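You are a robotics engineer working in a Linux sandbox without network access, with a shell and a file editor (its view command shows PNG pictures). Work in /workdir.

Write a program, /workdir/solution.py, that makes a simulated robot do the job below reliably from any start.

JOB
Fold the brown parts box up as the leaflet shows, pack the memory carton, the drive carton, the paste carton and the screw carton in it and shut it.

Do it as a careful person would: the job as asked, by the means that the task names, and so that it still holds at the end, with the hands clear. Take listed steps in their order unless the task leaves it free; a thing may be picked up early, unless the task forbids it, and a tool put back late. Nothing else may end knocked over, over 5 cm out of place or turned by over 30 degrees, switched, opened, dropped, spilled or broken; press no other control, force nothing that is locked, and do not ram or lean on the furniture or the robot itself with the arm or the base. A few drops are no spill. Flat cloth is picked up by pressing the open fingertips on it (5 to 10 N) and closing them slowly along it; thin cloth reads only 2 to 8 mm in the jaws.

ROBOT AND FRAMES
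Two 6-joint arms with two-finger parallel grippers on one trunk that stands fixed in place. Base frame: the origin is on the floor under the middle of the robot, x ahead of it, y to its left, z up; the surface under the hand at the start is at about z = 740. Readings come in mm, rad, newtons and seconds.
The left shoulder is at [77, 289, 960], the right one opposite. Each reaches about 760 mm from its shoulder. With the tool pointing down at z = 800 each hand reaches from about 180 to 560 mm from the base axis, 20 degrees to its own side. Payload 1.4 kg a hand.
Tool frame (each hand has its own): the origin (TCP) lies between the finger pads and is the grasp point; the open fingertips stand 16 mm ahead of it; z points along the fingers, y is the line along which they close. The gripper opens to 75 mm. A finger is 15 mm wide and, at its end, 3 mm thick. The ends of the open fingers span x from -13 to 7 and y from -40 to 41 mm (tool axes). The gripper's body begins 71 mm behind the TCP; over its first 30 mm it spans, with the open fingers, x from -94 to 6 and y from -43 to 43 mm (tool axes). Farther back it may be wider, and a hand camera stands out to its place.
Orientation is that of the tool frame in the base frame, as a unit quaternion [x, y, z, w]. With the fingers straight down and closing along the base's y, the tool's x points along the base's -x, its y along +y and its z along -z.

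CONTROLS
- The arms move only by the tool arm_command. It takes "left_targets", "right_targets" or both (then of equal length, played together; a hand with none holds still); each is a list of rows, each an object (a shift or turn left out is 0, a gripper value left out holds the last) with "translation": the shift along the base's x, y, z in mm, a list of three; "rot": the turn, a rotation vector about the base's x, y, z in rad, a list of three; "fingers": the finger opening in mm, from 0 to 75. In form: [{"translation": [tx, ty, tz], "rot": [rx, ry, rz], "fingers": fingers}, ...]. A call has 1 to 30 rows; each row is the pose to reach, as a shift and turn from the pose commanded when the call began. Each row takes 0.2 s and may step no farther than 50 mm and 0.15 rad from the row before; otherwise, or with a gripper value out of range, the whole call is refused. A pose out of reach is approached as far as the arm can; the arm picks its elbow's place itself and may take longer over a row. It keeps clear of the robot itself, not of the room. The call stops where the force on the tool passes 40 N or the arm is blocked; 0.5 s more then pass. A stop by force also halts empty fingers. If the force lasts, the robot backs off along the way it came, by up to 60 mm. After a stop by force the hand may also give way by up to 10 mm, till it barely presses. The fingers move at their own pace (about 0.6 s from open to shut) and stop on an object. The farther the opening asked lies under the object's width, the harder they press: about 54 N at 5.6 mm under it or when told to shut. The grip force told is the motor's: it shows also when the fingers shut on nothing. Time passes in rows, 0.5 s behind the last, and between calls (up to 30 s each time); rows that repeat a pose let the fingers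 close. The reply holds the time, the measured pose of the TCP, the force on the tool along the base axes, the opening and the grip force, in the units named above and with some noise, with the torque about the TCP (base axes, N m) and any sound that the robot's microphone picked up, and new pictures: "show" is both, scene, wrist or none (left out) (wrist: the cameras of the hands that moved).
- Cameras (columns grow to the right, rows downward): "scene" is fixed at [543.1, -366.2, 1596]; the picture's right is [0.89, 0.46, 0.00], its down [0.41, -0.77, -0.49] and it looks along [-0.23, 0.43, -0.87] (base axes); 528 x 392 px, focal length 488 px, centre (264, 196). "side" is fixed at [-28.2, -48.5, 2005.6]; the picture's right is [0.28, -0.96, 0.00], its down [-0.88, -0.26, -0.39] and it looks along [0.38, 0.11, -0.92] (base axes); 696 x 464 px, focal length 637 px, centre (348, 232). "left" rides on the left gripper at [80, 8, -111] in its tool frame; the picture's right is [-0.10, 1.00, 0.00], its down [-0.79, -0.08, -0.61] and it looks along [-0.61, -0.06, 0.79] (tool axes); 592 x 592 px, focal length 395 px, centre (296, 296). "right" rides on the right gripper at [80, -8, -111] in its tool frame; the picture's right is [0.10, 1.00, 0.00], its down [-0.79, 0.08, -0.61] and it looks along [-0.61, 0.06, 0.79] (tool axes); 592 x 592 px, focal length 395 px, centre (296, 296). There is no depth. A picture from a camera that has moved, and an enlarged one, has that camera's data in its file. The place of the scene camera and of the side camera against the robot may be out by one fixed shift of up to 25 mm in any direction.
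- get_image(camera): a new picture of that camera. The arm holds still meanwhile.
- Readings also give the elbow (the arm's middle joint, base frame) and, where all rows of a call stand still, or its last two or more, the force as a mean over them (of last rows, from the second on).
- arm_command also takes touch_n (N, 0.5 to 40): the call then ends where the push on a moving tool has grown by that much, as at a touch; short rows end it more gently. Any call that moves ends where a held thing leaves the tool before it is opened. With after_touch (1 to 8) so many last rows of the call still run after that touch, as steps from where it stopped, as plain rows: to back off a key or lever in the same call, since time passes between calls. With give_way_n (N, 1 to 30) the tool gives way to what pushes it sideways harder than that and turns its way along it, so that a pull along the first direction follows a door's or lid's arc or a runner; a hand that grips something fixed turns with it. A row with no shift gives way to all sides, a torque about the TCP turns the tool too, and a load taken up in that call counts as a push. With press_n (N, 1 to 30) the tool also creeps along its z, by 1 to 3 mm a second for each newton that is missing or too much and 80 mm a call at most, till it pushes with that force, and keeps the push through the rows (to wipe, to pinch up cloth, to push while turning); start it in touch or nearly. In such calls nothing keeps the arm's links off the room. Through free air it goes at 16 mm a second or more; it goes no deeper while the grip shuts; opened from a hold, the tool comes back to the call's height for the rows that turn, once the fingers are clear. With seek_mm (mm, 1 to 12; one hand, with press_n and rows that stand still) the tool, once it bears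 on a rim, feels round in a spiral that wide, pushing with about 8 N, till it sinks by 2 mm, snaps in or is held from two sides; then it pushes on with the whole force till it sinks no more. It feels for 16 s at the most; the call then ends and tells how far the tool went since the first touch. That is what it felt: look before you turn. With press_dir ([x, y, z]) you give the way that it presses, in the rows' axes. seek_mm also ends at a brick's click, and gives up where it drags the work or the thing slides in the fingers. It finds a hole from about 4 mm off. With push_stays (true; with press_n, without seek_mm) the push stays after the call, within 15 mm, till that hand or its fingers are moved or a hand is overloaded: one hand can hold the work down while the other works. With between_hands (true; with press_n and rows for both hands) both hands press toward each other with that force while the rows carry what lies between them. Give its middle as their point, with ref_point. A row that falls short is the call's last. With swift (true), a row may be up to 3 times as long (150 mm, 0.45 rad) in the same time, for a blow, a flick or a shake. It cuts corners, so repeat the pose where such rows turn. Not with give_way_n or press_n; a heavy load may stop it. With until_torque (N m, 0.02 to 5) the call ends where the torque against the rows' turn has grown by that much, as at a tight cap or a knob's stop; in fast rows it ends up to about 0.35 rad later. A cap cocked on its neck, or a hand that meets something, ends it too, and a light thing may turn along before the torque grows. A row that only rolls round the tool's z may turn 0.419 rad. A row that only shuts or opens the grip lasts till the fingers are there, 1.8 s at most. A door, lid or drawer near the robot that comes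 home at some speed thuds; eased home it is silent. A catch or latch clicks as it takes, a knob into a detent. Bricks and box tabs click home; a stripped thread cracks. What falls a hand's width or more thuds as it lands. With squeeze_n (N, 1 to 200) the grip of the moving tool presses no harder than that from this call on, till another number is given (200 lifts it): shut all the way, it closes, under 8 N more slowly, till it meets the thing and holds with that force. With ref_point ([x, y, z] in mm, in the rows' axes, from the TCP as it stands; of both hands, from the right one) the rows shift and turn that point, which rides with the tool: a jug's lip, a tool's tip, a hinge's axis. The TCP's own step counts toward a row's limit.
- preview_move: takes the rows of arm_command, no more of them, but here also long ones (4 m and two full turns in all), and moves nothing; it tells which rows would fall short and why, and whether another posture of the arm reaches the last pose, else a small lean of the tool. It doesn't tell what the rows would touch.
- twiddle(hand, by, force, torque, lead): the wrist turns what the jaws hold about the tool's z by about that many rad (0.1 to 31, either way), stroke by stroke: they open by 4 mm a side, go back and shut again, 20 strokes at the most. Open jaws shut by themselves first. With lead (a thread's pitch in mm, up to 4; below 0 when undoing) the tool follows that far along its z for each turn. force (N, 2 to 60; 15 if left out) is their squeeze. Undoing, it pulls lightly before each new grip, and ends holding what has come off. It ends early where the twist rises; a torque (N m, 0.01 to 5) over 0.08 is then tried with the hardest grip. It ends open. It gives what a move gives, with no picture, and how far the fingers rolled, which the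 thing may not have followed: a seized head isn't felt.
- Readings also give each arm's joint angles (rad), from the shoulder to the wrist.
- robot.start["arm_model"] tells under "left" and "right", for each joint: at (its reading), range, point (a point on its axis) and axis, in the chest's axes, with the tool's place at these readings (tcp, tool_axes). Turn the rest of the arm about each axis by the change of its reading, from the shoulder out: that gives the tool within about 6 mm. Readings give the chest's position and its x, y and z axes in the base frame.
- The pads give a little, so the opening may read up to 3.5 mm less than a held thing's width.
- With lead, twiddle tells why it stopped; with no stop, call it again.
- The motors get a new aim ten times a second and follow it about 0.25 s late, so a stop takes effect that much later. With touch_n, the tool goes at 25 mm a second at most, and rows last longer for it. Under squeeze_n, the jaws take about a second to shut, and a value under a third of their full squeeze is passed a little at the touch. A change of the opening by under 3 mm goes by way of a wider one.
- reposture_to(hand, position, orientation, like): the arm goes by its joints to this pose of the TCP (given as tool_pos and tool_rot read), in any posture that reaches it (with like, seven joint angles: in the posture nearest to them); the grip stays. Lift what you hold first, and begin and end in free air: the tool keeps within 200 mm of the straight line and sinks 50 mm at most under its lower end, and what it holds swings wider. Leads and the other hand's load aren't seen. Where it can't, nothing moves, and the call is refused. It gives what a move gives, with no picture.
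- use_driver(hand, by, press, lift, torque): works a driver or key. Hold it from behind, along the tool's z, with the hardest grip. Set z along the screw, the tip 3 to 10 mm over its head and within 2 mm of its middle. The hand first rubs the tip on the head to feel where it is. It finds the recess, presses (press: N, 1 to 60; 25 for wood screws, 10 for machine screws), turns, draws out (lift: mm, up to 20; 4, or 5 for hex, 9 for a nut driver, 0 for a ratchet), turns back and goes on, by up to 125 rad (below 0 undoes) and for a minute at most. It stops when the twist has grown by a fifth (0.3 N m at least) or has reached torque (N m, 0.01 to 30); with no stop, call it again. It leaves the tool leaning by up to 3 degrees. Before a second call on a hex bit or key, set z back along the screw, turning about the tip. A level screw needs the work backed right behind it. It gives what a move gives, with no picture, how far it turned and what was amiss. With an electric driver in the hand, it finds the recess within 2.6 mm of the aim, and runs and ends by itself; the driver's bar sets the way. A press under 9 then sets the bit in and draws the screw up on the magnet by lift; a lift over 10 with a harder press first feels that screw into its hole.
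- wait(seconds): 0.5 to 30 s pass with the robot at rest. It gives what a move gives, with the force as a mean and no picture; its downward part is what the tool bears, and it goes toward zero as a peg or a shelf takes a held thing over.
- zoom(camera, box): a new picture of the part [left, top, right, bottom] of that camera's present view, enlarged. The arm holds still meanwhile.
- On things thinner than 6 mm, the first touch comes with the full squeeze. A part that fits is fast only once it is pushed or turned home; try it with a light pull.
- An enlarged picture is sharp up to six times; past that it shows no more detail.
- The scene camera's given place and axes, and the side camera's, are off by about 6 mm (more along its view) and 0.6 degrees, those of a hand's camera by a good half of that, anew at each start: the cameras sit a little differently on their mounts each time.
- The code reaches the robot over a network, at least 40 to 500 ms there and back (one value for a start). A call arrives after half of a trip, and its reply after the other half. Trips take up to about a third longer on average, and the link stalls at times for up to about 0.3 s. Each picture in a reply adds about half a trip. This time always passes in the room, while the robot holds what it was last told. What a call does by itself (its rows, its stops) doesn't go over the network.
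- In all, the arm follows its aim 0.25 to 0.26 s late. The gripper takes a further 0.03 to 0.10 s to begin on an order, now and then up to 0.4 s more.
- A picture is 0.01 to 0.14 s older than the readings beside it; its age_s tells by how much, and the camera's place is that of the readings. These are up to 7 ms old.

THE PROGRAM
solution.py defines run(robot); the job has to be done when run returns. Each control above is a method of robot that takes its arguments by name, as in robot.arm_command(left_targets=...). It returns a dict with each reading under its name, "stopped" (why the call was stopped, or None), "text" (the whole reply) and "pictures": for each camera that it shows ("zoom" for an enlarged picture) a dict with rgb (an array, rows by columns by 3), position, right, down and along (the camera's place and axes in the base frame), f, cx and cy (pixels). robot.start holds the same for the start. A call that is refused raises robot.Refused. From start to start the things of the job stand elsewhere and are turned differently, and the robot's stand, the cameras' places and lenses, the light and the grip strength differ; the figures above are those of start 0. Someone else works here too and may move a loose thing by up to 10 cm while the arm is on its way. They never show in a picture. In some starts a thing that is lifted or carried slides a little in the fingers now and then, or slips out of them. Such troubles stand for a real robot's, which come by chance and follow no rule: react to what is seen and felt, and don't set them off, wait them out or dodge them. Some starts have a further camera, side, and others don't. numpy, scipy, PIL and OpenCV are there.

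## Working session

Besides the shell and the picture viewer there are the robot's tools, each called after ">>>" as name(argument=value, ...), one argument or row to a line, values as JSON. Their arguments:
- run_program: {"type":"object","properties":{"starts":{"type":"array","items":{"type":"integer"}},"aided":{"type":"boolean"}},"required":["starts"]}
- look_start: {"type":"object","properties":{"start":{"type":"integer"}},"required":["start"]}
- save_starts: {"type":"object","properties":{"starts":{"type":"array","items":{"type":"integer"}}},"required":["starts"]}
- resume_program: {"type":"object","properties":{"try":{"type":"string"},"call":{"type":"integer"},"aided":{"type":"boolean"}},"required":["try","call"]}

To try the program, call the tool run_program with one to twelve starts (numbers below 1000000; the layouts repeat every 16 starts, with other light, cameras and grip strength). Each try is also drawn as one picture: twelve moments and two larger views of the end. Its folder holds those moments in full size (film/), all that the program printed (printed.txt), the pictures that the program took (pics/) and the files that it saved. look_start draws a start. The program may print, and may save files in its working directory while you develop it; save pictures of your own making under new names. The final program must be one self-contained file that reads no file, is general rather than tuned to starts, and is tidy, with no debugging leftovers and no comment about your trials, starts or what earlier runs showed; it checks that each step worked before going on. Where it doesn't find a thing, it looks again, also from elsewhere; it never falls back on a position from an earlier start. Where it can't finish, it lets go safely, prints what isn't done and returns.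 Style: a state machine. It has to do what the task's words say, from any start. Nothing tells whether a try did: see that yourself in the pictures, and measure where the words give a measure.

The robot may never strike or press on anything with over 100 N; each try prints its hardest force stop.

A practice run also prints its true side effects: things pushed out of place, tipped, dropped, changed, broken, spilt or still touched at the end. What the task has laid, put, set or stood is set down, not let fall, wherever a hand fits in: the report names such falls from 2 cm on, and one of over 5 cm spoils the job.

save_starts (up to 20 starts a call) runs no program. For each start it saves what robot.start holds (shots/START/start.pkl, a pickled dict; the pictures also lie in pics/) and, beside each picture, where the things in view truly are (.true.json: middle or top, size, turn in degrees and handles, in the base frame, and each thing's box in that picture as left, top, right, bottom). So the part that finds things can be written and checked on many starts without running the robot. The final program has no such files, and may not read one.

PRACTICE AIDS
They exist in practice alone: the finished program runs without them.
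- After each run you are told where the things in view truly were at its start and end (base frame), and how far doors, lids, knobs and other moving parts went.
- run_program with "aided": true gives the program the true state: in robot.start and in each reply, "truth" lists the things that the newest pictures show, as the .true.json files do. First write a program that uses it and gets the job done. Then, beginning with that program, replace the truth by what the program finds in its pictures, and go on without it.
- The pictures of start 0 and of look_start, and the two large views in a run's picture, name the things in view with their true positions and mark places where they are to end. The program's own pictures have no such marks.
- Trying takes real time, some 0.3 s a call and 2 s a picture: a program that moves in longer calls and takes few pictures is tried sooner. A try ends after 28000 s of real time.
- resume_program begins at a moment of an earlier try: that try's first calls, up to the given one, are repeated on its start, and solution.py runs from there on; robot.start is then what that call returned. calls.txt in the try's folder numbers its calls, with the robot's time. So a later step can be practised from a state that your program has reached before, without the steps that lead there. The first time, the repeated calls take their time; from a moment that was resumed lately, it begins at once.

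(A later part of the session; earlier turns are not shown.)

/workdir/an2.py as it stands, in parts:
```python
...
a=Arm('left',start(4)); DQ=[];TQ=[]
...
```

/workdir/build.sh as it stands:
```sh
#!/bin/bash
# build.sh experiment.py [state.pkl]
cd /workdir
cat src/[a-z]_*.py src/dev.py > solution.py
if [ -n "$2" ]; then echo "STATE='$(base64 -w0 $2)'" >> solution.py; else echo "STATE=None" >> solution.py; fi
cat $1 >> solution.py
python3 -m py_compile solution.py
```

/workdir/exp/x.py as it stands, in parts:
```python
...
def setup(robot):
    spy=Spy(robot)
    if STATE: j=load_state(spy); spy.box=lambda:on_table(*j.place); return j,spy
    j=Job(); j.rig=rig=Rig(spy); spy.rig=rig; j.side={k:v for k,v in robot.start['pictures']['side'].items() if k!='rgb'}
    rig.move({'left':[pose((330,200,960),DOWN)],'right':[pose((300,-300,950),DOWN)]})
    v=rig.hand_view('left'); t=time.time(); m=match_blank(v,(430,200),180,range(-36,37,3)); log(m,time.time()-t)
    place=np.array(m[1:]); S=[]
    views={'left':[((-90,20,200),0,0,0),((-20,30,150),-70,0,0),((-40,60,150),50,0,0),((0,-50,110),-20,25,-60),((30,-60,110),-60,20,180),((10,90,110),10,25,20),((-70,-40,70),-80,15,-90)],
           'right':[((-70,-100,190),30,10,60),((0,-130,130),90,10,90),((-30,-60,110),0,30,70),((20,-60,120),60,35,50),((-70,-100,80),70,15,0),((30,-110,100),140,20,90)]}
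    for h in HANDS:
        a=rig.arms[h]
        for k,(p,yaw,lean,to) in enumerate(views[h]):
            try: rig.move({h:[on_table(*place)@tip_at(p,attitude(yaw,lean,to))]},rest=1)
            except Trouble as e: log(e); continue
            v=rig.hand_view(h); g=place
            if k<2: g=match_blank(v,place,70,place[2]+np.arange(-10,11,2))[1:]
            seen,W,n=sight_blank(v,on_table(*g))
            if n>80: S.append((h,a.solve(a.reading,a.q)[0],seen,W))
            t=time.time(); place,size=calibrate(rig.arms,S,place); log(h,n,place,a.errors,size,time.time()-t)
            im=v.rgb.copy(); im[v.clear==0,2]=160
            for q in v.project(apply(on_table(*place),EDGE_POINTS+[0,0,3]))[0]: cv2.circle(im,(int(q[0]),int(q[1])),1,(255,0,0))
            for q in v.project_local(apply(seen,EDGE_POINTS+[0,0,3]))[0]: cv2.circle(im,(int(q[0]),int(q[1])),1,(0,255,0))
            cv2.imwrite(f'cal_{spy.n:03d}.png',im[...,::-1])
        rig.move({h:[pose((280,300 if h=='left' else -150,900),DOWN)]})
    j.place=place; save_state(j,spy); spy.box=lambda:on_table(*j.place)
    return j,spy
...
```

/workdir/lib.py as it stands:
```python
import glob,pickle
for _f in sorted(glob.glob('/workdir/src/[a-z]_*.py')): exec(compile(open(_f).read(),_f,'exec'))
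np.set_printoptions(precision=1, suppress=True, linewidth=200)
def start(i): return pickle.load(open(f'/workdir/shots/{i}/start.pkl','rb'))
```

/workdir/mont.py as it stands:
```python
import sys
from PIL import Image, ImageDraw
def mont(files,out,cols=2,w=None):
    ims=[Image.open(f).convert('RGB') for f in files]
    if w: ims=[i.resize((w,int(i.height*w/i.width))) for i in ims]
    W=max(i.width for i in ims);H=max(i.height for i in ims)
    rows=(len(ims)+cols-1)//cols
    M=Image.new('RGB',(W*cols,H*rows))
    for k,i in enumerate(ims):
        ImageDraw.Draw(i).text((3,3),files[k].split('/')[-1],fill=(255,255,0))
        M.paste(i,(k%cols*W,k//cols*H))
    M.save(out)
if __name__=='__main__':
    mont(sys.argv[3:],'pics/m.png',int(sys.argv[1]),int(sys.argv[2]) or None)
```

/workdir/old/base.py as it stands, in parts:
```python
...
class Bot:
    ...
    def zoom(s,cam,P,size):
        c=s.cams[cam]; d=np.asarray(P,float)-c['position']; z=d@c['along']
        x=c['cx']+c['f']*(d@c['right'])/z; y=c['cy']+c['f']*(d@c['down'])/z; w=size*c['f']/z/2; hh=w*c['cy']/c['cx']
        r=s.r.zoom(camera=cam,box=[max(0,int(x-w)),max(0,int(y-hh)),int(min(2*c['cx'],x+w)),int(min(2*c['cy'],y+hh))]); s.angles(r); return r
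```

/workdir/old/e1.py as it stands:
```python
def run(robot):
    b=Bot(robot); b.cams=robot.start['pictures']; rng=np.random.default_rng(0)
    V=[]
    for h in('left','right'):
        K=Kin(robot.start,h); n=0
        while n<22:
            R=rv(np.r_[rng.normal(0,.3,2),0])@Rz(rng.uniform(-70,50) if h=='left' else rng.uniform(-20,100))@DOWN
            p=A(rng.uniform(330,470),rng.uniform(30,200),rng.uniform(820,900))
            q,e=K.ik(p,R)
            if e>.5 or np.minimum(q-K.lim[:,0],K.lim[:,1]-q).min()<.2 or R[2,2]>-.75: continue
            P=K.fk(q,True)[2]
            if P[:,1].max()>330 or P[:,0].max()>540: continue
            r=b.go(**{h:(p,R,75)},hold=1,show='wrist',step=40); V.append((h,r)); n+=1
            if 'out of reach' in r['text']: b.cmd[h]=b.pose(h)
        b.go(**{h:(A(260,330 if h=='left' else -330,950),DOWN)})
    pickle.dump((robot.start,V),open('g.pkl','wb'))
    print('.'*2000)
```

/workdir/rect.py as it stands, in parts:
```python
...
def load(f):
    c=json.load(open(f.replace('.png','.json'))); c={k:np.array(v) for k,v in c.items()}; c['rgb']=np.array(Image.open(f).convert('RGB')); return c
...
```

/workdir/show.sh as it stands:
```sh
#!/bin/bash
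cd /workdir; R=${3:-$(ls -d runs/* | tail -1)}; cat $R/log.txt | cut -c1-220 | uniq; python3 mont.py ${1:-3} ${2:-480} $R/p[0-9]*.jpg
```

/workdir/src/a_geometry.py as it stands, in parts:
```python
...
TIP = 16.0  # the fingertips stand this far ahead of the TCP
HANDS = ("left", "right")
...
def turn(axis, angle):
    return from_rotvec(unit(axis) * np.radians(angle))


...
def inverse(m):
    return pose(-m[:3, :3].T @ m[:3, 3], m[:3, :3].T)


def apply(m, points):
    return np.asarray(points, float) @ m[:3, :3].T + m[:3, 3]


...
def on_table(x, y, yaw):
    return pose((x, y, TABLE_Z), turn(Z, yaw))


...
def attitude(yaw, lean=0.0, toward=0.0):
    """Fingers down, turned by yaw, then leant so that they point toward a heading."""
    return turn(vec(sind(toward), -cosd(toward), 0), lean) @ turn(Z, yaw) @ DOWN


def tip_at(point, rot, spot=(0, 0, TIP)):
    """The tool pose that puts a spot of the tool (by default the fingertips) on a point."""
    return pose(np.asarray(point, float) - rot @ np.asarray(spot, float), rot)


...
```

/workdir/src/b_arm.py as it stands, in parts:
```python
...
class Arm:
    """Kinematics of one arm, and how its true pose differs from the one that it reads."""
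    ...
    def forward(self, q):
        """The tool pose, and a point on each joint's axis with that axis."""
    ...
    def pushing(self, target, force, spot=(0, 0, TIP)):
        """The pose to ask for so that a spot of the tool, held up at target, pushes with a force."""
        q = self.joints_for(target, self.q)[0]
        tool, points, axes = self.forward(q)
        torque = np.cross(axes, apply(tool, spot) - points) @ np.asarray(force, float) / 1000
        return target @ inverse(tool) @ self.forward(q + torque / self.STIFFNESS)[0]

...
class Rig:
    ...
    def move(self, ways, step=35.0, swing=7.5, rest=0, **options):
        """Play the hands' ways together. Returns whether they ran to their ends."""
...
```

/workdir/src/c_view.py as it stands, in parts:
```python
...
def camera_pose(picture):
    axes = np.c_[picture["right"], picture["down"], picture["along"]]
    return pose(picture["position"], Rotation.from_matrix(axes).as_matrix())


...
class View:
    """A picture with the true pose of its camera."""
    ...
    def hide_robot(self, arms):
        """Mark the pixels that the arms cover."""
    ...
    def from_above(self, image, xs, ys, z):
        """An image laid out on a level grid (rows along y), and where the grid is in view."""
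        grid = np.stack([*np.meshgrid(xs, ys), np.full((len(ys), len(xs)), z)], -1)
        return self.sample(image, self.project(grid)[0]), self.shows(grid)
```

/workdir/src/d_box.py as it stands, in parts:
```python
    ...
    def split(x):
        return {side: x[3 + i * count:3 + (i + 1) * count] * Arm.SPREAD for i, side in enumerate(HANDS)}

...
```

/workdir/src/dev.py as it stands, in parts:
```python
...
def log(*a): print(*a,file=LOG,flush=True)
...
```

```bash
cd /workdir && ./show.sh 4 400
```

```text
  #39 94s l tip[-150.1   -0.6    1. ] lag[-0.  -0.6  1.1] F[1 0 2] g0.0
  #40 97s r tip[ 19.2 -51.8   4.7] lag[-0.6 -1.6 -0.2] F[-6 -4  2] g0.0
  #41 100s r tip[ 18.7 -56.   -1.5] lag[21.1 29.1 29.4] F[-2 -1 15] g0.0
  #42 102s l tip[-134.8  -32.6   -0.4] lag[-2.9  2.2  0. ] F[-3  2  2] g0.0
  #43 T FW=0 LS=9 WT=-0 LF=-0 IW=-0 RF=0 RS=0 LB=0 BW=-0 RB=0 ([440.0, 166.0, 741.0], 4.0, 0)
  #44 105s l tip[-123.3  -32.1   22.5] lag[-11.9   2.7  -7.4] F[-4 -1 -5] g0.0
  #45 T FW=0 LS=39 WT=-0 LF=-0 IW=-0 RF=0 RS=0 LB=0 BW=-0 RB=0 ([440.0, 166.0, 741.0], 4.0, 0)
  #46 107s l tip[-129.1  -35.     0.1] lag[-1.2  0.1 -0.8] F[ 0 -2  3] g0.0
  #47 T FW=0 LS=17 WT=-0 LF=-0 IW=-0 RF=0 RS=0 LB=0 BW=-0 RB=0 ([440.0, 166.0, 741.0], 4.0, 0)
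  #48 110s l tip[-99.1 -33.   32.4] lag[-7.6  1.8 -5.5] F[-8  2  2] g0.0
  #49 T FW=0 LS=71 WT=-0 LF=-0 IW=-0 RF=0 RS=0 LB=0 BW=-0 RB=0 ([442.0, 166.0, 741.0], 4.0, 0)
  #50 113s l tip[-122.3  -34.4   21.1] lag[-1.   0.7  0. ] F[1 1 2] g0.0
  #51 T FW=0 LS=40 WT=-0 LF=-0 IW=-0 RF=0 RS=0 LB=0 BW=-0 RB=0 ([442.0, 166.0, 741.0], 4.0, 0)
  #52 116s l tip[-78.5 -30.5  29.2] lag[-8.3  4.2 -5.2] F[-6  1  1] g0.0
  #53 T LS=105 FW=0 WT=-0 LF=-0 IW=-0 RF=0 RS=0 LB=0 BW=0 RB=0 ([442.0, 166.0, 741.0], 4.0, 0)
  #54 118s l tip[-106.2  -34.9   32.7] lag[-0.9  0.2 -2.2] F[ 1 -1 -1] g0.0
  #55 T FW=0 LS=64 WT=-0 LF=-0 IW=-0 RF=0 RS=0 LB=0 BW=0 RB=0 ([442.0, 166.0, 741.0], 4.0, 0)
  #56 121s l tip[-58.  -31.4  22.2] lag[-4.5  3.2  0.9] F[-9 -1  9] g0.0
  #57 T LS=140 FW=0 WT=-0 LF=-10 IW=-0 RF=0 RS=0 LB=-10 BW=0 RB=0 ([442.0, 166.0, 741.0], 4.0, 0)
  #58 124s l tip[-85.7 -34.1  36. ] lag[-1.3  0.9 -3. ] F[ 1 -2 -2] g0.0
  #59 T FW=0 LS=93 WT=-0 LF=-1 IW=-0 RF=0 RS=0 LB=-1 BW=0 RB=0 ([442.0, 166.0, 741.0], 4.0, 0)
  #60 127s l tip[-144.1  -35.    14.3] lag[ 0.6  0.1 -0.5] F[0 3 3] g0.0
  #61 T FW=0 WT=-0 LS=73 LF=-1 IW=-0 RF=0 RS=0 LB=-1 BW=0 RB=0 ([442.0, 166.0, 741.0], 4.0, 0)
  #63 T FW=0 WT=-0 LS=73 LF=-1 IW=-0 RF=0 RS=0 LB=-1 BW=0 RB=0 ([442.0, 166.0, 741.0], 4.0, 0)
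```

View /workdir/pics/m.png

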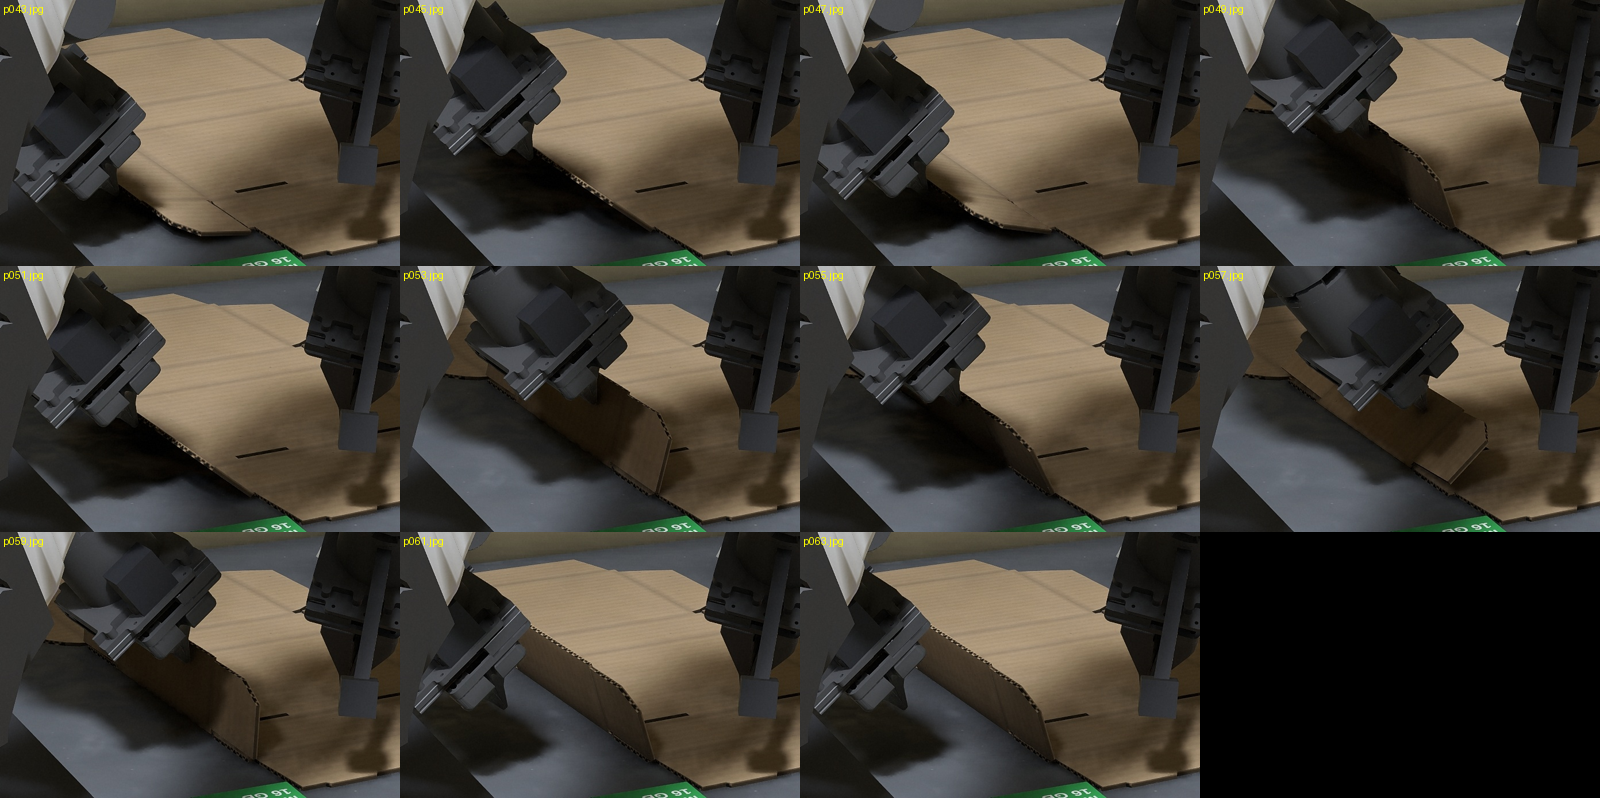

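```bash
cd /workdir
cat > exp/e2.py <<'EOF'
def run(robot):
    j,spy=setup(robot); rig=j.rig; L=rig.arms['left']; RA=rig.arms['right']; off=j.place-[432,163,3]
    B=on_table(*j.place)
    T=lambda p,R,spot=(0,0,TIP):B@tip_at(p,R,spot)
    peek=lambda:spy.peek('side',j.side,apply(B,(-110,-40,10)),200)
    R=attitude(50,40,70)
    rig.move({'right':[(T((60,-40,40),R),0),T((60,-40,5),R)]})
    rig.move({'right':[T((60,-40,1),R),RA.pushing(T((60,-40,2),R),(0,0,-16))]},step=8,rest=1)
    V=[('inner3',attitude(-90,4,0),70,(0,-35,TIP)),('inner12',attitude(-90,12,0),70,(0,-35,TIP)),('outer0',attitude(-90,0,0),0,(0,3,TIP)),('outer8',attitude(-90,8,0),0,(0,3,TIP)),('outer20',attitude(-90,20,0),0,(0,3,TIP)),
       ('outer5 along',turn(-Y,5)@attitude(-90,35,-90),0,(-3,3,TIP))]
    for name,A,w,spot in V:
        log(name)
        tip=lambda:apply(inverse(B)@L.actual,spot)
        P=lambda p,F:L.pushing(T(p,A,spot),B[:3,:3]@F,spot)
        rig.move({'left':[(T((-141,-40,25),A,spot),w),T((-141,-40,3),A,spot)]})
        rig.move({'left':[T((-141,-40,-5),A,spot)]},step=3,rest=1); z0=tip()[2]+0.08*L.force[2]; log(tip())
        rig.move({'left':[P((-141,-40,z0),(0,0,-0.5)),P((-135,-40,z0),(5,0,-1))]},step=6); log(tip())
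        u=tip()[0]
        rig.move({'left':[P((u+2,-40,z0+12),(4,0,0.5))]},step=8); log(tip()); peek()
        A=attitude(-90)
        rig.move({'left':[(T((-140,-40,30),A),0),T((-125,-40,30),A),T((-125,-40,-3),A),T((-125,-40,30),A)]},step=12)
        r=spy.zoom(camera='side',box=[200,100,500,300]); t=spy.truth['brown parts box']; j.place=off+[*t['centre'][:2],t['yaw']]; B=on_table(*j.place)
EOF
cat exp/e1.py exp/e2.py > exp/x.py; ./build.sh exp/x.py runs/007_start4/state_24.pkl
```

```text
(no output)
```

>>> resume_program(
  try="007_start4",
  call=24,
  aided=true,
)

```text
start 4: the program ran to its end; ended at 101 s after 44 calls; force stops 0; side effects: parcel is still touched; picture: runs/021_start4/film.png
truly, at the start (base frame, mm): brown parts box middle [432.0, 163.0, 741.0], turned 3.0 degrees; memory carton middle [314.0, -54.0, 749.0], turned 180.0 degrees; brown parts box inside top [432.0, 165.0, 743.0], turned 3.0 degrees; drive carton middle [576.0, -72.0, 749.0], turned 109.0 degrees; paste carton middle [497.0, -112.0, 750.0], turned -138.0 degrees; screw carton middle [299.0, -158.0, 750.0], turned -164.0 degrees; yellow tray middle [355.0, -280.0, 752.0], turned -90.0 degrees; brown parts box left front ear middle [326.0, 60.0, 741.0], turned to -0.0 degrees (shut 90.0, open 0.0); brown parts box left side middle [321.0, 158.0, 741.0], turned to 0.0 degrees (shut 90.0, open 0.0); brown parts box inner wall middle [439.0, 12.0, 741.0], turned to -0.0 degrees (shut 90.0, open 0.0); cracked fan middle [465.0, -285.0, 747.0], turned -82.0 degrees; brown parts box wall top middle [438.0, 39.0, 741.0], turned to -0.0 degrees (shut 90.0, open 0.0); thumb screw middle [333.0, -390.0, 789.0], turned -90.0 degrees; brown parts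 box left back ear middle [317.0, 253.0, 741.0], turned to 0.0 degrees (shut 90.0, open 0.0); brown parts box front wall middle [437.0, 67.0, 741.0], turned to -0.0 degrees (shut 90.0, open 0.0); thumb screw middle [417.0, -390.0, 789.0], turned -90.0 degrees
truly, at the end (base frame, mm): brown parts box middle [435.0, 163.0, 741.0], turned 3.0 degrees; memory carton middle [314.0, -54.0, 749.0], turned 180.0 degrees; brown parts box inside top [434.0, 165.0, 743.0], turned 3.0 degrees; drive carton middle [576.0, -72.0, 749.0], turned 109.0 degrees; paste carton middle [497.0, -112.0, 750.0], turned -138.0 degrees; screw carton middle [299.0, -158.0, 750.0], turned -164.0 degrees; brown parts box left side middle [323.0, 158.0, 742.0], turned to 0.6 degrees (shut 90.0, open 0.0); brown parts box right front ear middle [550.0, 71.0, 742.0], turned to 0.0 degrees (shut 90.0, open 0.0); brown parts box front wall middle [439.0, 67.0, 742.0], turned to 0.0 degrees (shut 90.0, open 0.0); brown parts box right side middle [546.0, 168.0, 742.0], turned to 0.0 degrees (shut 90.0, open 0.0); brown parts box left front ear middle [328.0, 61.0, 742.0], turned to 0.1 degrees (shut 90.0, open 0.0); brown parts box wall top middle [440.0, 39.0, 742.0], turned to -0.0 degrees (shut 90.0, open 0.0); brown parts box inner wall middle [442.0, 12.0, 742.0], turned to -0.0 degrees (shut 90.0, open 0.0); brown parts box left back ear middle [319.0, 253.0, 742.0], turned to 0.1 degrees (shut 90.0, open 0.0); brown parts box right back ear middle [541.0, 264.0, 742.0], turned to 0.1 degrees (shut 90.0, open 0.0); brown parts box back wall middle [430.0, 259.0, 741.0], turned to 0.0 degrees (shut 90.0, open 0.0)
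truly, parts that move: brown parts box left front ear turns from 90 (shut) to 0 (open) degrees: -0 at the start, -0 to 0.1 on the way, 0.1 at the end; brown parts box left side turns from 90 (shut) to 0 (open) degrees: 0 at the start, -0.1 to 3.5 on the way, 0.6 at the end; brown parts box inner wall turns from 90 (shut) to 0 (open) degrees: -0 at the start, -0 to -0 on the way, -0 at the end; brown parts box wall top turns from 90 (shut) to 0 (open) degrees: -0 at the start, -0 to -0 on the way, -0 at the end; brown parts box left back ear turns from 90 (shut) to 0 (open) degrees: 0 at the start, 0 to 0.1 on the way, 0.1 at the end; brown parts box front wall turns from 90 (shut) to 0 (open) degrees: -0 at the start, -0 to -0 on the way, 0 at the end; brown parts box left lid wing turns from 90 (shut) to 0 (open) degrees: 0 at the start, 0 to 0 on the way, 0 at the end; brown parts box back wall turns from 90 (shut) to 0 (open) degrees: -0 at the start, -0 to -0 on the way, 0 at the end
```

```bash
cd /workdir && ./show.sh 3 400
```

```text
  #25 48s r tip[ 63.1 -41.8   7.7] lag[ 3.1 -1.6  2.8] F[2 1 2] g0.0
  #26 50s r tip[ 60.3 -45.4  -1.5] lag[22.9 29.2 31. ] F[ 4  3 14] g0.0
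inner3
  #27 53s l tip[-112.3  -20.4   40.4] lag[-7.1 17.5 36. ] F[-3  1  1] g70.0
   ! left hand out of reach, approached as far as the arm can: row 11 (row 11: the arm would meet the other arm; short by 5.0 mm and 0.035 rad)
  #28 54s l tip[-112.3  -20.5   40.4] lag[-7.  17.3 44. ] F[-4  1  0] g70.0
   ! left hand out of reach, approached as far as the arm can: row 2 (row 2: the arm would meet the other arm; short by 6.0 mm and 0.017 rad)
[-146.8  -26.4   38.4]
  #29 55s l tip[-112.2  -20.5   40.4] lag[-34.9  25.3   0.5] F[-1  1  1] g70.0
   ! left hand out of reach, approached as far as the arm can: row 1 (row 1: the arm would meet the other arm; short by 5.0 mm and 0.035 rad)
[-146.7  -26.4   38.4]
  #30 56s l tip[-112.2  -20.8   39.9] lag[-20.   22.9 -12.6] F[-2  1  2] g70.0
   ! left hand out of reach, approached as far as the arm can: row 1 (row 1: the arm would meet the other arm; short by 7.0 mm and 0.035 rad)
[-146.7  -26.6   37.9]
  #31 T LS=-0 RF=0 FW=0 RS=0 WT=-0 LF=0 IW=-0 LB=0 RB=0 BW=0 ([432.0, 163.0, 741.0], 3.0, 0)
  #32 58s l tip[-130.7  -40.1   29.1] lag[-5.8 -0.1 -1.1] F[-3  3  0] g0.0
   ! left hand out of reach, approached as far as the arm can: row 5 (row 5: the arm would meet the other arm; short by 7.0 mm and 0.0 rad)
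  #33 T LS=-0 RF=0 FW=0 LF=0 RS=0 WT=-0 IW=-0 LB=0 RB=0 BW=0 ([432.0, 163.0, 741.0], 3.0, 0)
inner12
  #34 60s l tip[-106.4  -37.2   11.4] lag[0.2 2.7 1.3] F[ 0 -1  3] g69.5
  #35 62s l tip[-106.8  -37.8    3.1] lag[-0.1  2.1  1.1] F[-2  2  5] g69.5
[-141.1  -37.3   -3.7]
  #36 64s l tip[-98.6 -42.    4.2] lag[-18.3   6.5  -2.5] F[-9  2  3] g70.0
[-132.8  -41.8   -3. ]
  #37 65s l tip[-98.1 -42.1   7.7] lag[-17.8   4.  -10.8] F[-5  0 -4] g70.0
   ! left hand out of reach, approached as far as the arm can: row 2 (row 2: the arm would meet the other arm; short by 6.0 mm and 0.017 rad)
[-132.4  -42.     0.5]
  #38 T LS=4 LF=0 RF=0 FW=0 RS=0 WT=-0 IW=-0 LB=0 RB=0 BW=0 ([432.0, 163.0, 741.0], 3.0, 0)
  #39 66s l tip[-83.5 -47.4  13.9] lag[ 38.3  -4.7 -22.8] F[ 2 -3 -2] g0.0
   ! left hand out of reach, approached as far as the arm can: row 1 (row 1: the arm would meet the other arm; short by 11.0 mm and 0.052 rad)
  #40 T LS=1 LF=0 RF=0 FW=0 RS=0 WT=-0 IW=-0 LB=0 RB=0 BW=0 ([434.0, 163.0, 741.0], 3.0, 0)
outer0
  #41 68s l tip[-141.4  -40.6    6.5] lag[ 2.5 -0.5  3.3] F[0 1 3] g0.0
  #42 70s l tip[-141.1  -40.2   -2.2] lag[ 2.8 -0.1  2.6] F[0 0 2] g0.0
[-138.1  -40.3   -2.2]
  #43 72s l tip[-135.5  -43.    -0.9] lag[-18.8   5.6   2.1] F[-5  0  2] g0.0
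   ! left hand out of reach, approached as far as the arm can: row 5 (row 5: the arm would meet the other arm; short by 3.0 mm and 0.017 rad)
[-132.5  -43.    -0.8]
  #44 73s l tip[-135.6  -43.    -0.9] lag[-18.8   2.9 -10.6] F[-6  1  0] g0.0
   ! left hand out of reach, approached as far as the arm can: row 1 (row 1: the arm would meet the other arm; short by 8.0 mm and 0.017 rad)
[-132.6  -43.    -0.8]
  #45 T LS=1 LF=0 RF=0 FW=0 RS=0 WT=-0 IW=-0 LB=0 RB=0 BW=0 ([434.0, 163.0, 741.0], 3.0, 0)
  #46 74s l tip[-135.5  -43.    -0.9] lag[-10.5  -2.7 -31.3] F[-4  0  0] g0.0
   ! left hand out of reach, approached as far as the arm can: row 1 (row 1: the arm would meet the other arm; short by 10.0 mm and 0.0 rad)
  #47 T LS=1 LF=0 RF=0 FW=0 RS=0 WT=-0 IW=-0 LB=0 RB=0 BW=0 ([434.0, 163.0, 741.0], 3.0, 0)
outer8
  #48 75s l tip[-133.   -43.6    3.6] lag[10.5 -2.8 -0.5] F[0 0 2] g0.0
  #49 77s l tip[-132.4  -42.3   -1.2] lag[11.  -1.6  2.9] F[-2  0 10] g0.0
[-129.5  -42.3   -0.6]
  #50 79s l tip[-107.4  -53.     4.3] lag[10.1 -2.7 -0.4] F[-2  1  2] g0.0
[-104.5  -53.1    5.1]
  #51 80s l tip[-85.3 -51.   13.7] lag[ 2.5 -3.5 -3.4] F[-3  2  2] g0.0
   ! left hand out of reach, approached as far as the arm can: row 4 (row 4: the arm would meet the other arm; short by 3.0 mm and 0.0 rad)
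[-82.4 -51.1  14.5]
  #52 T LF=0 LS=-0 RF=0 FW=0 RS=0 WT=-0 IW=-0 LB=0 RB=0 BW=0 ([434.0, 163.0, 741.0], 3.0, 0)
  #53 83s l tip[-136.1  -38.6   30.1] lag[-10.9   1.1   0.3] F[-3  3  2] g0.0
   ! left hand out of reach, approached as far as the arm can: row 6 (row 6: the arm would meet the other arm; short by 4.0 mm and 0.0 rad)
  #54 T LS=-0 RF=0 FW=0 RS=0 LF=0 WT=-0 IW=-0 LB=0 RB=0 BW=0 ([434.0, 163.0, 741.0], 3.0, 0)
outer20
  #55 85s l tip[-144.1  -42.4    3. ] lag[-0.  -2.3  1.4] F[-1  0  2] g0.0
  #56 86s l tip[-144.3  -41.6   -3.4] lag[-0.3 -1.6  2.9] F[-2 -1 10] g0.0
[-141.5  -41.6   -2.4]
  #57 88s l tip[-133.8  -44.4   -0.6] lag[-11.8   3.7  -2.3] F[-8  1  5] g0.0
[-131.   -44.4    0.4]
  #58 89s l tip[-120.   -47.1   12.9] lag[-2.3 -0.5 -2. ] F[ 1 -1 -3] g0.0
[-117.2  -47.1   14. ]
  #59 T LS=-0 LF=0 RF=0 FW=0 RS=0 WT=-0 IW=-0 LB=0 RB=0 BW=0 ([434.0, 163.0, 741.0], 3.0, 0)
  #60 91s l tip[-137.2  -40.4   29.9] lag[-11.9  -0.7   0.1] F[-2  1  1] g0.0
   ! left hand out of reach, approached as far as the arm can: row 5 (row 5: the arm would meet the other arm; short by 4.0 mm and 0.0 rad)
  #61 T LS=-0 RF=0 FW=0 RS=0 LF=0 WT=-0 IW=-0 LB=0 RB=0 BW=0 ([434.0, 163.0, 741.0], 3.0, 0)
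outer5 along
  #62 94s l tip[-143.6  -35.9    0.4] lag[ 0.1  1.6 -0.6] F[0 0 2] g0.0
  #63 95s l tip[-145.9  -35.6   -3.9] lag[-2.   1.7  3.4] F[-8 11 30] g0.0
[-143.  -38.   -2.]
  #64 97s l tip[-135.4  -38.5   -0.5] lag[-21.4   3.1  -3.9] F[-5  3  3] g0.0
[-132.6  -41.     1.5]
  #65 98s l tip[-118.9  -42.1   15.8] lag[-5.6  0.8 -0.9] F[ 0 -1 -3] g0.0
[-116.2  -44.6   18. ]
  #66 T LS=1 RF=0 LF=0 FW=0 RS=0 WT=-0 IW=-0 LB=0 RB=0 BW=-0 ([435.0, 163.0, 741.0], 3.0, 0)
  #67 101s l tip[-135.2  -41.3   30.5] lag[-9.9 -1.3  0.5] F[-2  3  1] g0.0
   ! left hand out of reach, approached as far as the arm can: row 7 (row 7: the arm would meet the other arm; short by 8.0 mm and 0.0 rad)
  #68 T LS=1 RF=0 FW=0 RS=0 LF=0 WT=-0 IW=-0 LB=0 RB=0 BW=0 ([435.0, 163.0, 741.0], 3.0, 0)
```

```bash
cd /workdir && cat an.py; cat an2.py | head -40; head -c 1500 runs/021_start4/calls.txt; ls runs/005_start4 runs/004_start4 runs/003_start0 runs/009_start4 runs/008_start4; python3 - <<'EOF'
from lib import *
s=start(4); a=Arm('left',s)
print(a.limits, a.home); t,p,ax=a.forward(np.zeros(6)); print(t,p,ax)
EOF
```

```text
from lib import *
import re
from scipy.optimize import nnls
D=pickle.load(open('runs/009_start4/prev.pkl','rb')); st=start(4); arms={h:Arm(h,st) for h in HANDS}
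def cyl(a,b,r):
    z=unit(b-a);x=unit(np.cross(z,[.3,.5,.8]));y=np.cross(z,x);t=np.arange(12)*30
    c=r*(cosd(t)[:,None]*x+sind(t)[:,None]*y); return np.r_[a+c,b+c]
def solids(a,q,w):
    T,P,Xs=a.forward(q); g=gripper_solids(w)
    S={'f1':apply(T,np.concatenate(g[:4])),'f2':apply(T,np.concatenate(g[4:8])),'body':apply(T,g[9]),
     'mot':cyl(apply(T,(-44.5,0,-82)),apply(T,(-44.5,0,-190)),29),'j5':cyl(P[4]-5*Xs[4],P[4]+55*Xs[4],32),'j4':cyl(P[3]-35*Xs[3],P[3]+35*Xs[3],31),
     'br':np.r_[cyl(P[4]-5*Xs[4],P[4]+20*Xs[4],30),cyl(P[3]-30*Xs[3],P[3]+30*Xs[3],25)],'fore':cyl(P[2],P[3],33)}
    S['cam']=cyl(apply(T,(-15,0,-112)),apply(T,(95,0,-118)),12)
    return S
def dist(A,B):
    M=np.r_[np.c_[A.T,-B.T],[np.r_[np.ones(len(A)),np.zeros(len(B))]*1e4],[np.r_[np.zeros(len(A)),np.ones(len(B))]*1e4]]; c=A.mean(0); M[:3,:len(A)]-=c[:,None]; M[:3,len(A):]+=c[:,None]
    return nnls(M,vec(0,0,0,1e4,1e4))[1]
if __name__=='__main__':
  import collections; out=collections.defaultdict(list); cams=[]
  for P,t in D:
    m=re.search(r'row (\d+) \(row \d+: the arm would meet the other',t)
    if not m or int(m[1])<2 or "can't take" in t or 'joint' in t: continue
    k=int(m[1])-2
    S={h:solids(arms[h],arms[h].solve(P[h][k],arms[h].home)[0],75) for h in HANDS}
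    d=sorted((dist(A,B),a,b) for a,A in S['left'].items() for b,B in S['right'].items())
    cams.append([x[0] for x in d if 'cam' in x][0])
    d=[x for x in d if 'cam' not in x]
    out[d[0][1:]].append(round(d[0][0]))
  for k,v in sorted(out.items()): print(k,sorted(v))
  print(np.sort(cams)[:30])
from lib import *
a=Arm('left',start(4)); DQ=[];TQ=[]
for h,c,rd,q,F,M in pickle.load(open('runs/012_start4/d.pkl','rb')):
    q=a.solve(rd,q)[0]; qc=a.solve(c,q)[0]; T,P,Xs=a.forward(q)
    DQ.append(q-qc); TQ.append(np.cross(Xs,T[:3,3]-P)@F/1000+Xs@M)
DQ=np.array(DQ);TQ=np.array(TQ)
for k in range(6):
    p=np.polyfit(DQ[:,k],TQ[:,k],1); print(k,p.round(3).tolist(),'res',(np.polyval(p,DQ[:,k])-TQ[:,k]).std().round(3),'sd',TQ[:,k].std().round(2),'free',TQ[[0,8,9,17,18,26],k].round(2).tolist())
1 2.0 s arm_command
2 2.2 s get_image
3 3.5 s arm_command
4 3.7 s get_image
5 7.0 s arm_command
6 7.2 s get_image
7 11.8 s arm_command
8 12.1 s get_image
9 15.3 s arm_command
10 15.6 s get_image
11 18.1 s arm_command
12 18.3 s get_image
13 22.3 s arm_command
14 22.5 s get_image
15 25.8 s arm_command
16 29.4 s arm_command
17 29.6 s get_image
18 32.8 s arm_command
19 33.0 s get_image
20 35.5 s arm_command
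21 35.7 s get_image
22 39.2 s arm_command
23 39.4 s get_image
24 44.7 s arm_command
25 47.9 s arm_command
26 50.4 s arm_command
27 53.3 s arm_command
28 54.5 s arm_command
29 55.4 s arm_command
30 56.3 s arm_command
31 56.6 s zoom
32 58.5 s arm_command
33 58.7 s zoom
34 60.1 s arm_command
35 61.6 s arm_command
36 63.5 s arm_command
37 64.7 s arm_command
38 64.9 s zoom
39 66.5 s arm_command
40 66.8 s zoom
41 68.5 s arm_command
42 70.0 s arm_command
43 71.7 s arm_command
44 72.6 s arm_command
45 72.9 s zoom
46 73.9 s arm_command
47 74.1 s zoom
48 75.4 s arm_command
49 77.0 s arm_command
50 79.0 s arm_command
51 80.5 s arm_command
52 80.7 s zoom
53 82.8 s arm_command
54 83.0 s zoom
55 84.6 s arm_command
56 86.2 s arm_command
57 87.9 s arm_command
58 89.1 s arm_command
59 89.3 s zoom
60 91.2 s arm_command
61 91.4 s zoom
62 93.5 s arm_command
63 95.0 s arm_command
64 97.1 s arm_command
65 98.2 s arm_command
66 98.5 s zoom
67 100.7 s arm_command
68 100.9 s zoom
runs/003_start0:
calls.txt
film
film.png
pics
printed.txt
solution.py

runs/004_start4:
calls.txt
film
film.png
pics
printed.txt
solution.py

runs/005_start4:
calls.txt
film
film.png
g.pkl
pics
printed.txt
solution.py

runs/008_start4:
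calls.txt
film
film.png
log.txt
pics
printed.txt
solution.py

runs/009_start4:
calls.txt
film
film.png
log.txt
prev.pkl
printed.txt
solution.py
[[-2.6  3. ]
 [-1.5  2.1]
 [ 0.   3.1]
 [-1.5  1.5]
 [ 0.   3.1]
 [-2.1  2.1]] [0.7 0.2 1.5 1.4 1.6 0.7]
[[   1.     0.    -0.    64. ]
 [  -0.     0.    -1.   133.7]
 [  -0.     1.     0.  1543. ]
 [   0.     0.     0.     1. ]] [[  60.   300.   919.1]
 [  80.   300.   960. ]
 [  80.   299.9 1224. ]
 [  20.   300.  1469.1]
 [ -19.5  300.  1543. ]
 [  20.   264.7 1543. ]] [[ 0.  0. -1.]
 [ 0.  1.  0.]
 [ 0.  1. -0.]
 [ 0.  1.  0.]
 [-1.  0.  0.]
 [ 0.  1. -0.]]
```

View /workdir/runs/021_start4/film.png

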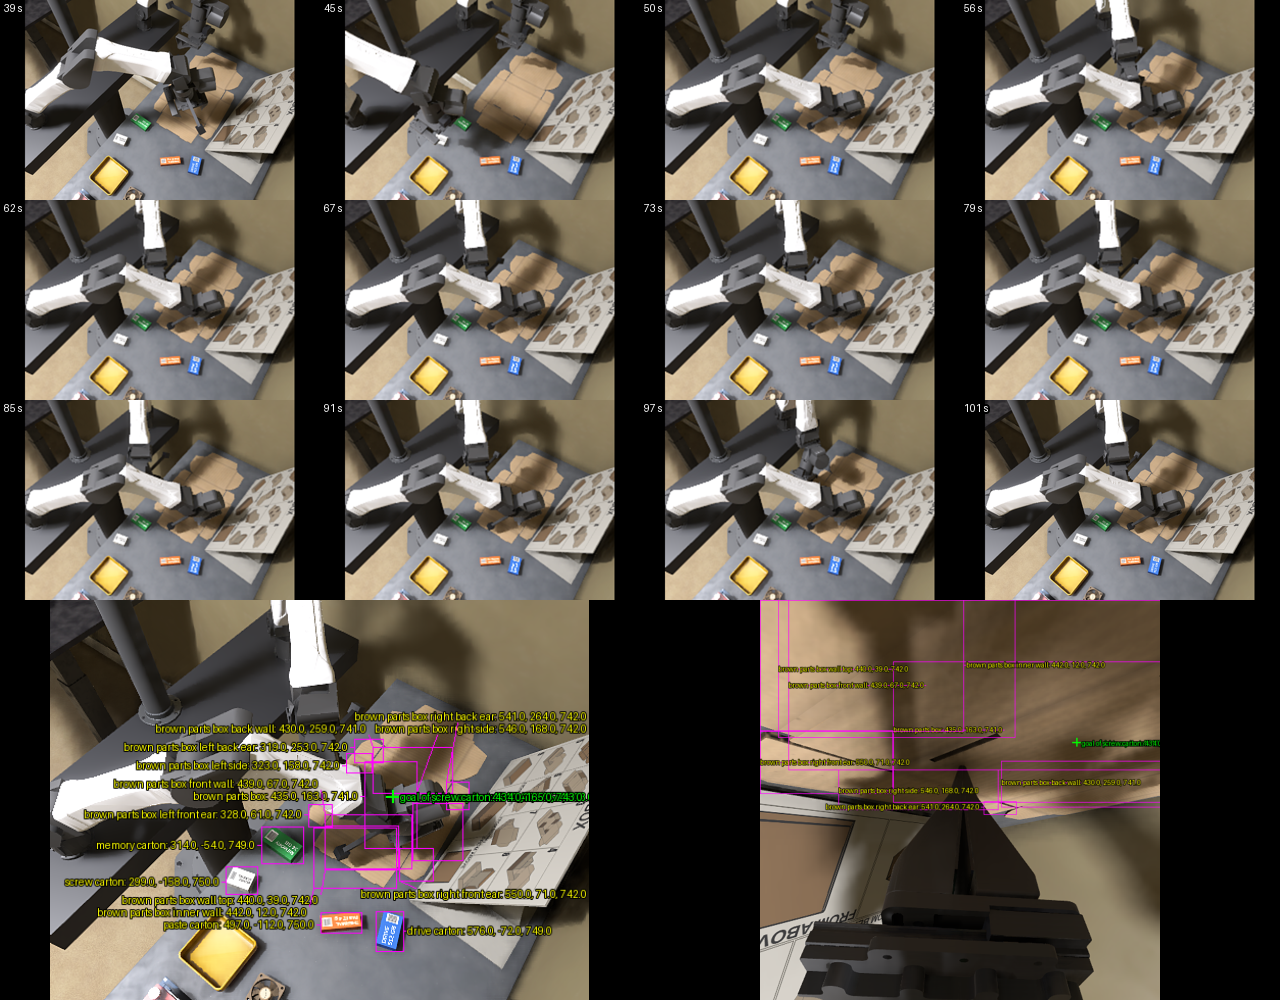

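```bash
cd /workdir && cat > lay.py <<'EOF'
from lib import *
import json
ims=[]
for i in range(16):
    s=start(i); T={}
    for f in glob.glob(f'shots/{i}/pics/*.true.json'):
        for t in json.load(open(f))['things']:
            if 'centre' in t and 'moves' not in t: T[t['name']]=t
    print(i,*[f"{k.split()[-1][:3] if 'carton' not in k else k[:3]}({t['centre'][0]:.0f},{t['centre'][1]:.0f}"+(f",{t['yaw']:.0f})" if 'box' in k else ')') for k,t in sorted(T.items()) if 'thumb' not in k])
    out=None
    for c in ('scene','right','left'):
        p=s['pictures'][c]; v=View(p,camera_pose(p),c if c!='scene' else None); v.hide_robot({h:Arm(h,s) for h in HANDS})
        im,ok=v.from_above(v.rgb,np.arange(180,800,2.5),np.arange(-380,620,2.5),740)
        if out is None: out=im*ok[...,None]; have=ok
        else: out[ok&~have]=im[ok&~have]; have=have|ok
    o=np.ascontiguousarray(out.transpose(1,0,2)[::-1,::-1,::-1])
    for x in (300,400,500,600): cv2.line(o,(0,int((800-x)/2.5)),(400,int((800-x)/2.5)),(0,160,0))
    cv2.line(o,(248,0),(248,300),(0,160,0)); cv2.putText(o,str(i),(3,14),0,.5,(0,255,255)); ims.append(o)
cv2.imwrite('pics/m.png',np.vstack([np.hstack(ims[k:k+4]) for k in range(0,16,4)]))
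EOF
python3 lay.py
```

```text
0 box(424,154,2) fan(465,-335) dri(450,-212) mem(430,-137) pas(544,-87) scr(625,-134) tra(355,-330)
1 box(425,198,-12) fan(465,-285) dri(386,-157) mem(630,-162) pas(380,-68) scr(463,-50) tra(355,-280)
2 box(378,143,19) fan(465,-285) dri(388,-111) mem(578,-169) pas(465,-85) scr(533,-63) tra(355,-280)
3 box(459,149,-1) fan(565,-335) dri(674,-203) mem(562,-151) pas(597,-272) scr(416,-141) tra(455,-330)
4 box(432,163,3) fan(465,-285) dri(576,-72) mem(314,-54) pas(497,-112) scr(299,-158) tra(355,-280)
5 fan(425,-384) box(476,196,5) dri(455,-109) car(421,-417) mem(658,-131) pas(392,-31) shr(425,-420) scr(551,-116)
6 fan(475,-384) box(504,215,-1) dri(429,-104) car(471,-417) mem(578,-2) pas(681,-44) shr(475,-420) scr(702,-162)
7 fan(425,-334) box(470,292,-2) dri(405,80) car(421,-367) mem(410,-62) pas(587,46) shr(425,-370) scr(567,-95)
8 box(384,212,9) dri(380,-93) mem(315,-81) pas(539,-138) scr(519,-1)
9 fan(375,-334) box(435,215,8) dri(399,-25) car(371,-367) mem(308,13) pas(490,-35) shr(375,-370) scr(554,-127)
10 box(424,255,21) dri(414,-43) mem(305,-34) pas(578,6) scr(347,51)
11 fan(475,-434) box(494,171,-18) dri(639,-176) car(471,-467) mem(544,-105) pas(438,-109) shr(475,-470) scr(626,-19)
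12 fan(375,-384) box(416,199,6) dri(406,-99) car(371,-417) mem(302,-5) pas(313,-112) shr(375,-420) scr(461,-20)
13 box(370,192,3) dri(494,-40) mem(314,-177) pas(321,-100) scr(556,-204) tra(355,-280)
14 box(393,107,16) fan(465,-285) dri(461,-161) mem(365,-139) pas(653,-88) scr(567,-104) tra(355,-280)
15 box(495,183,3) fan(515,-285) dri(493,-156) mem(369,-131) pas(485,-64) scr(690,-90) tra(405,-280)
```

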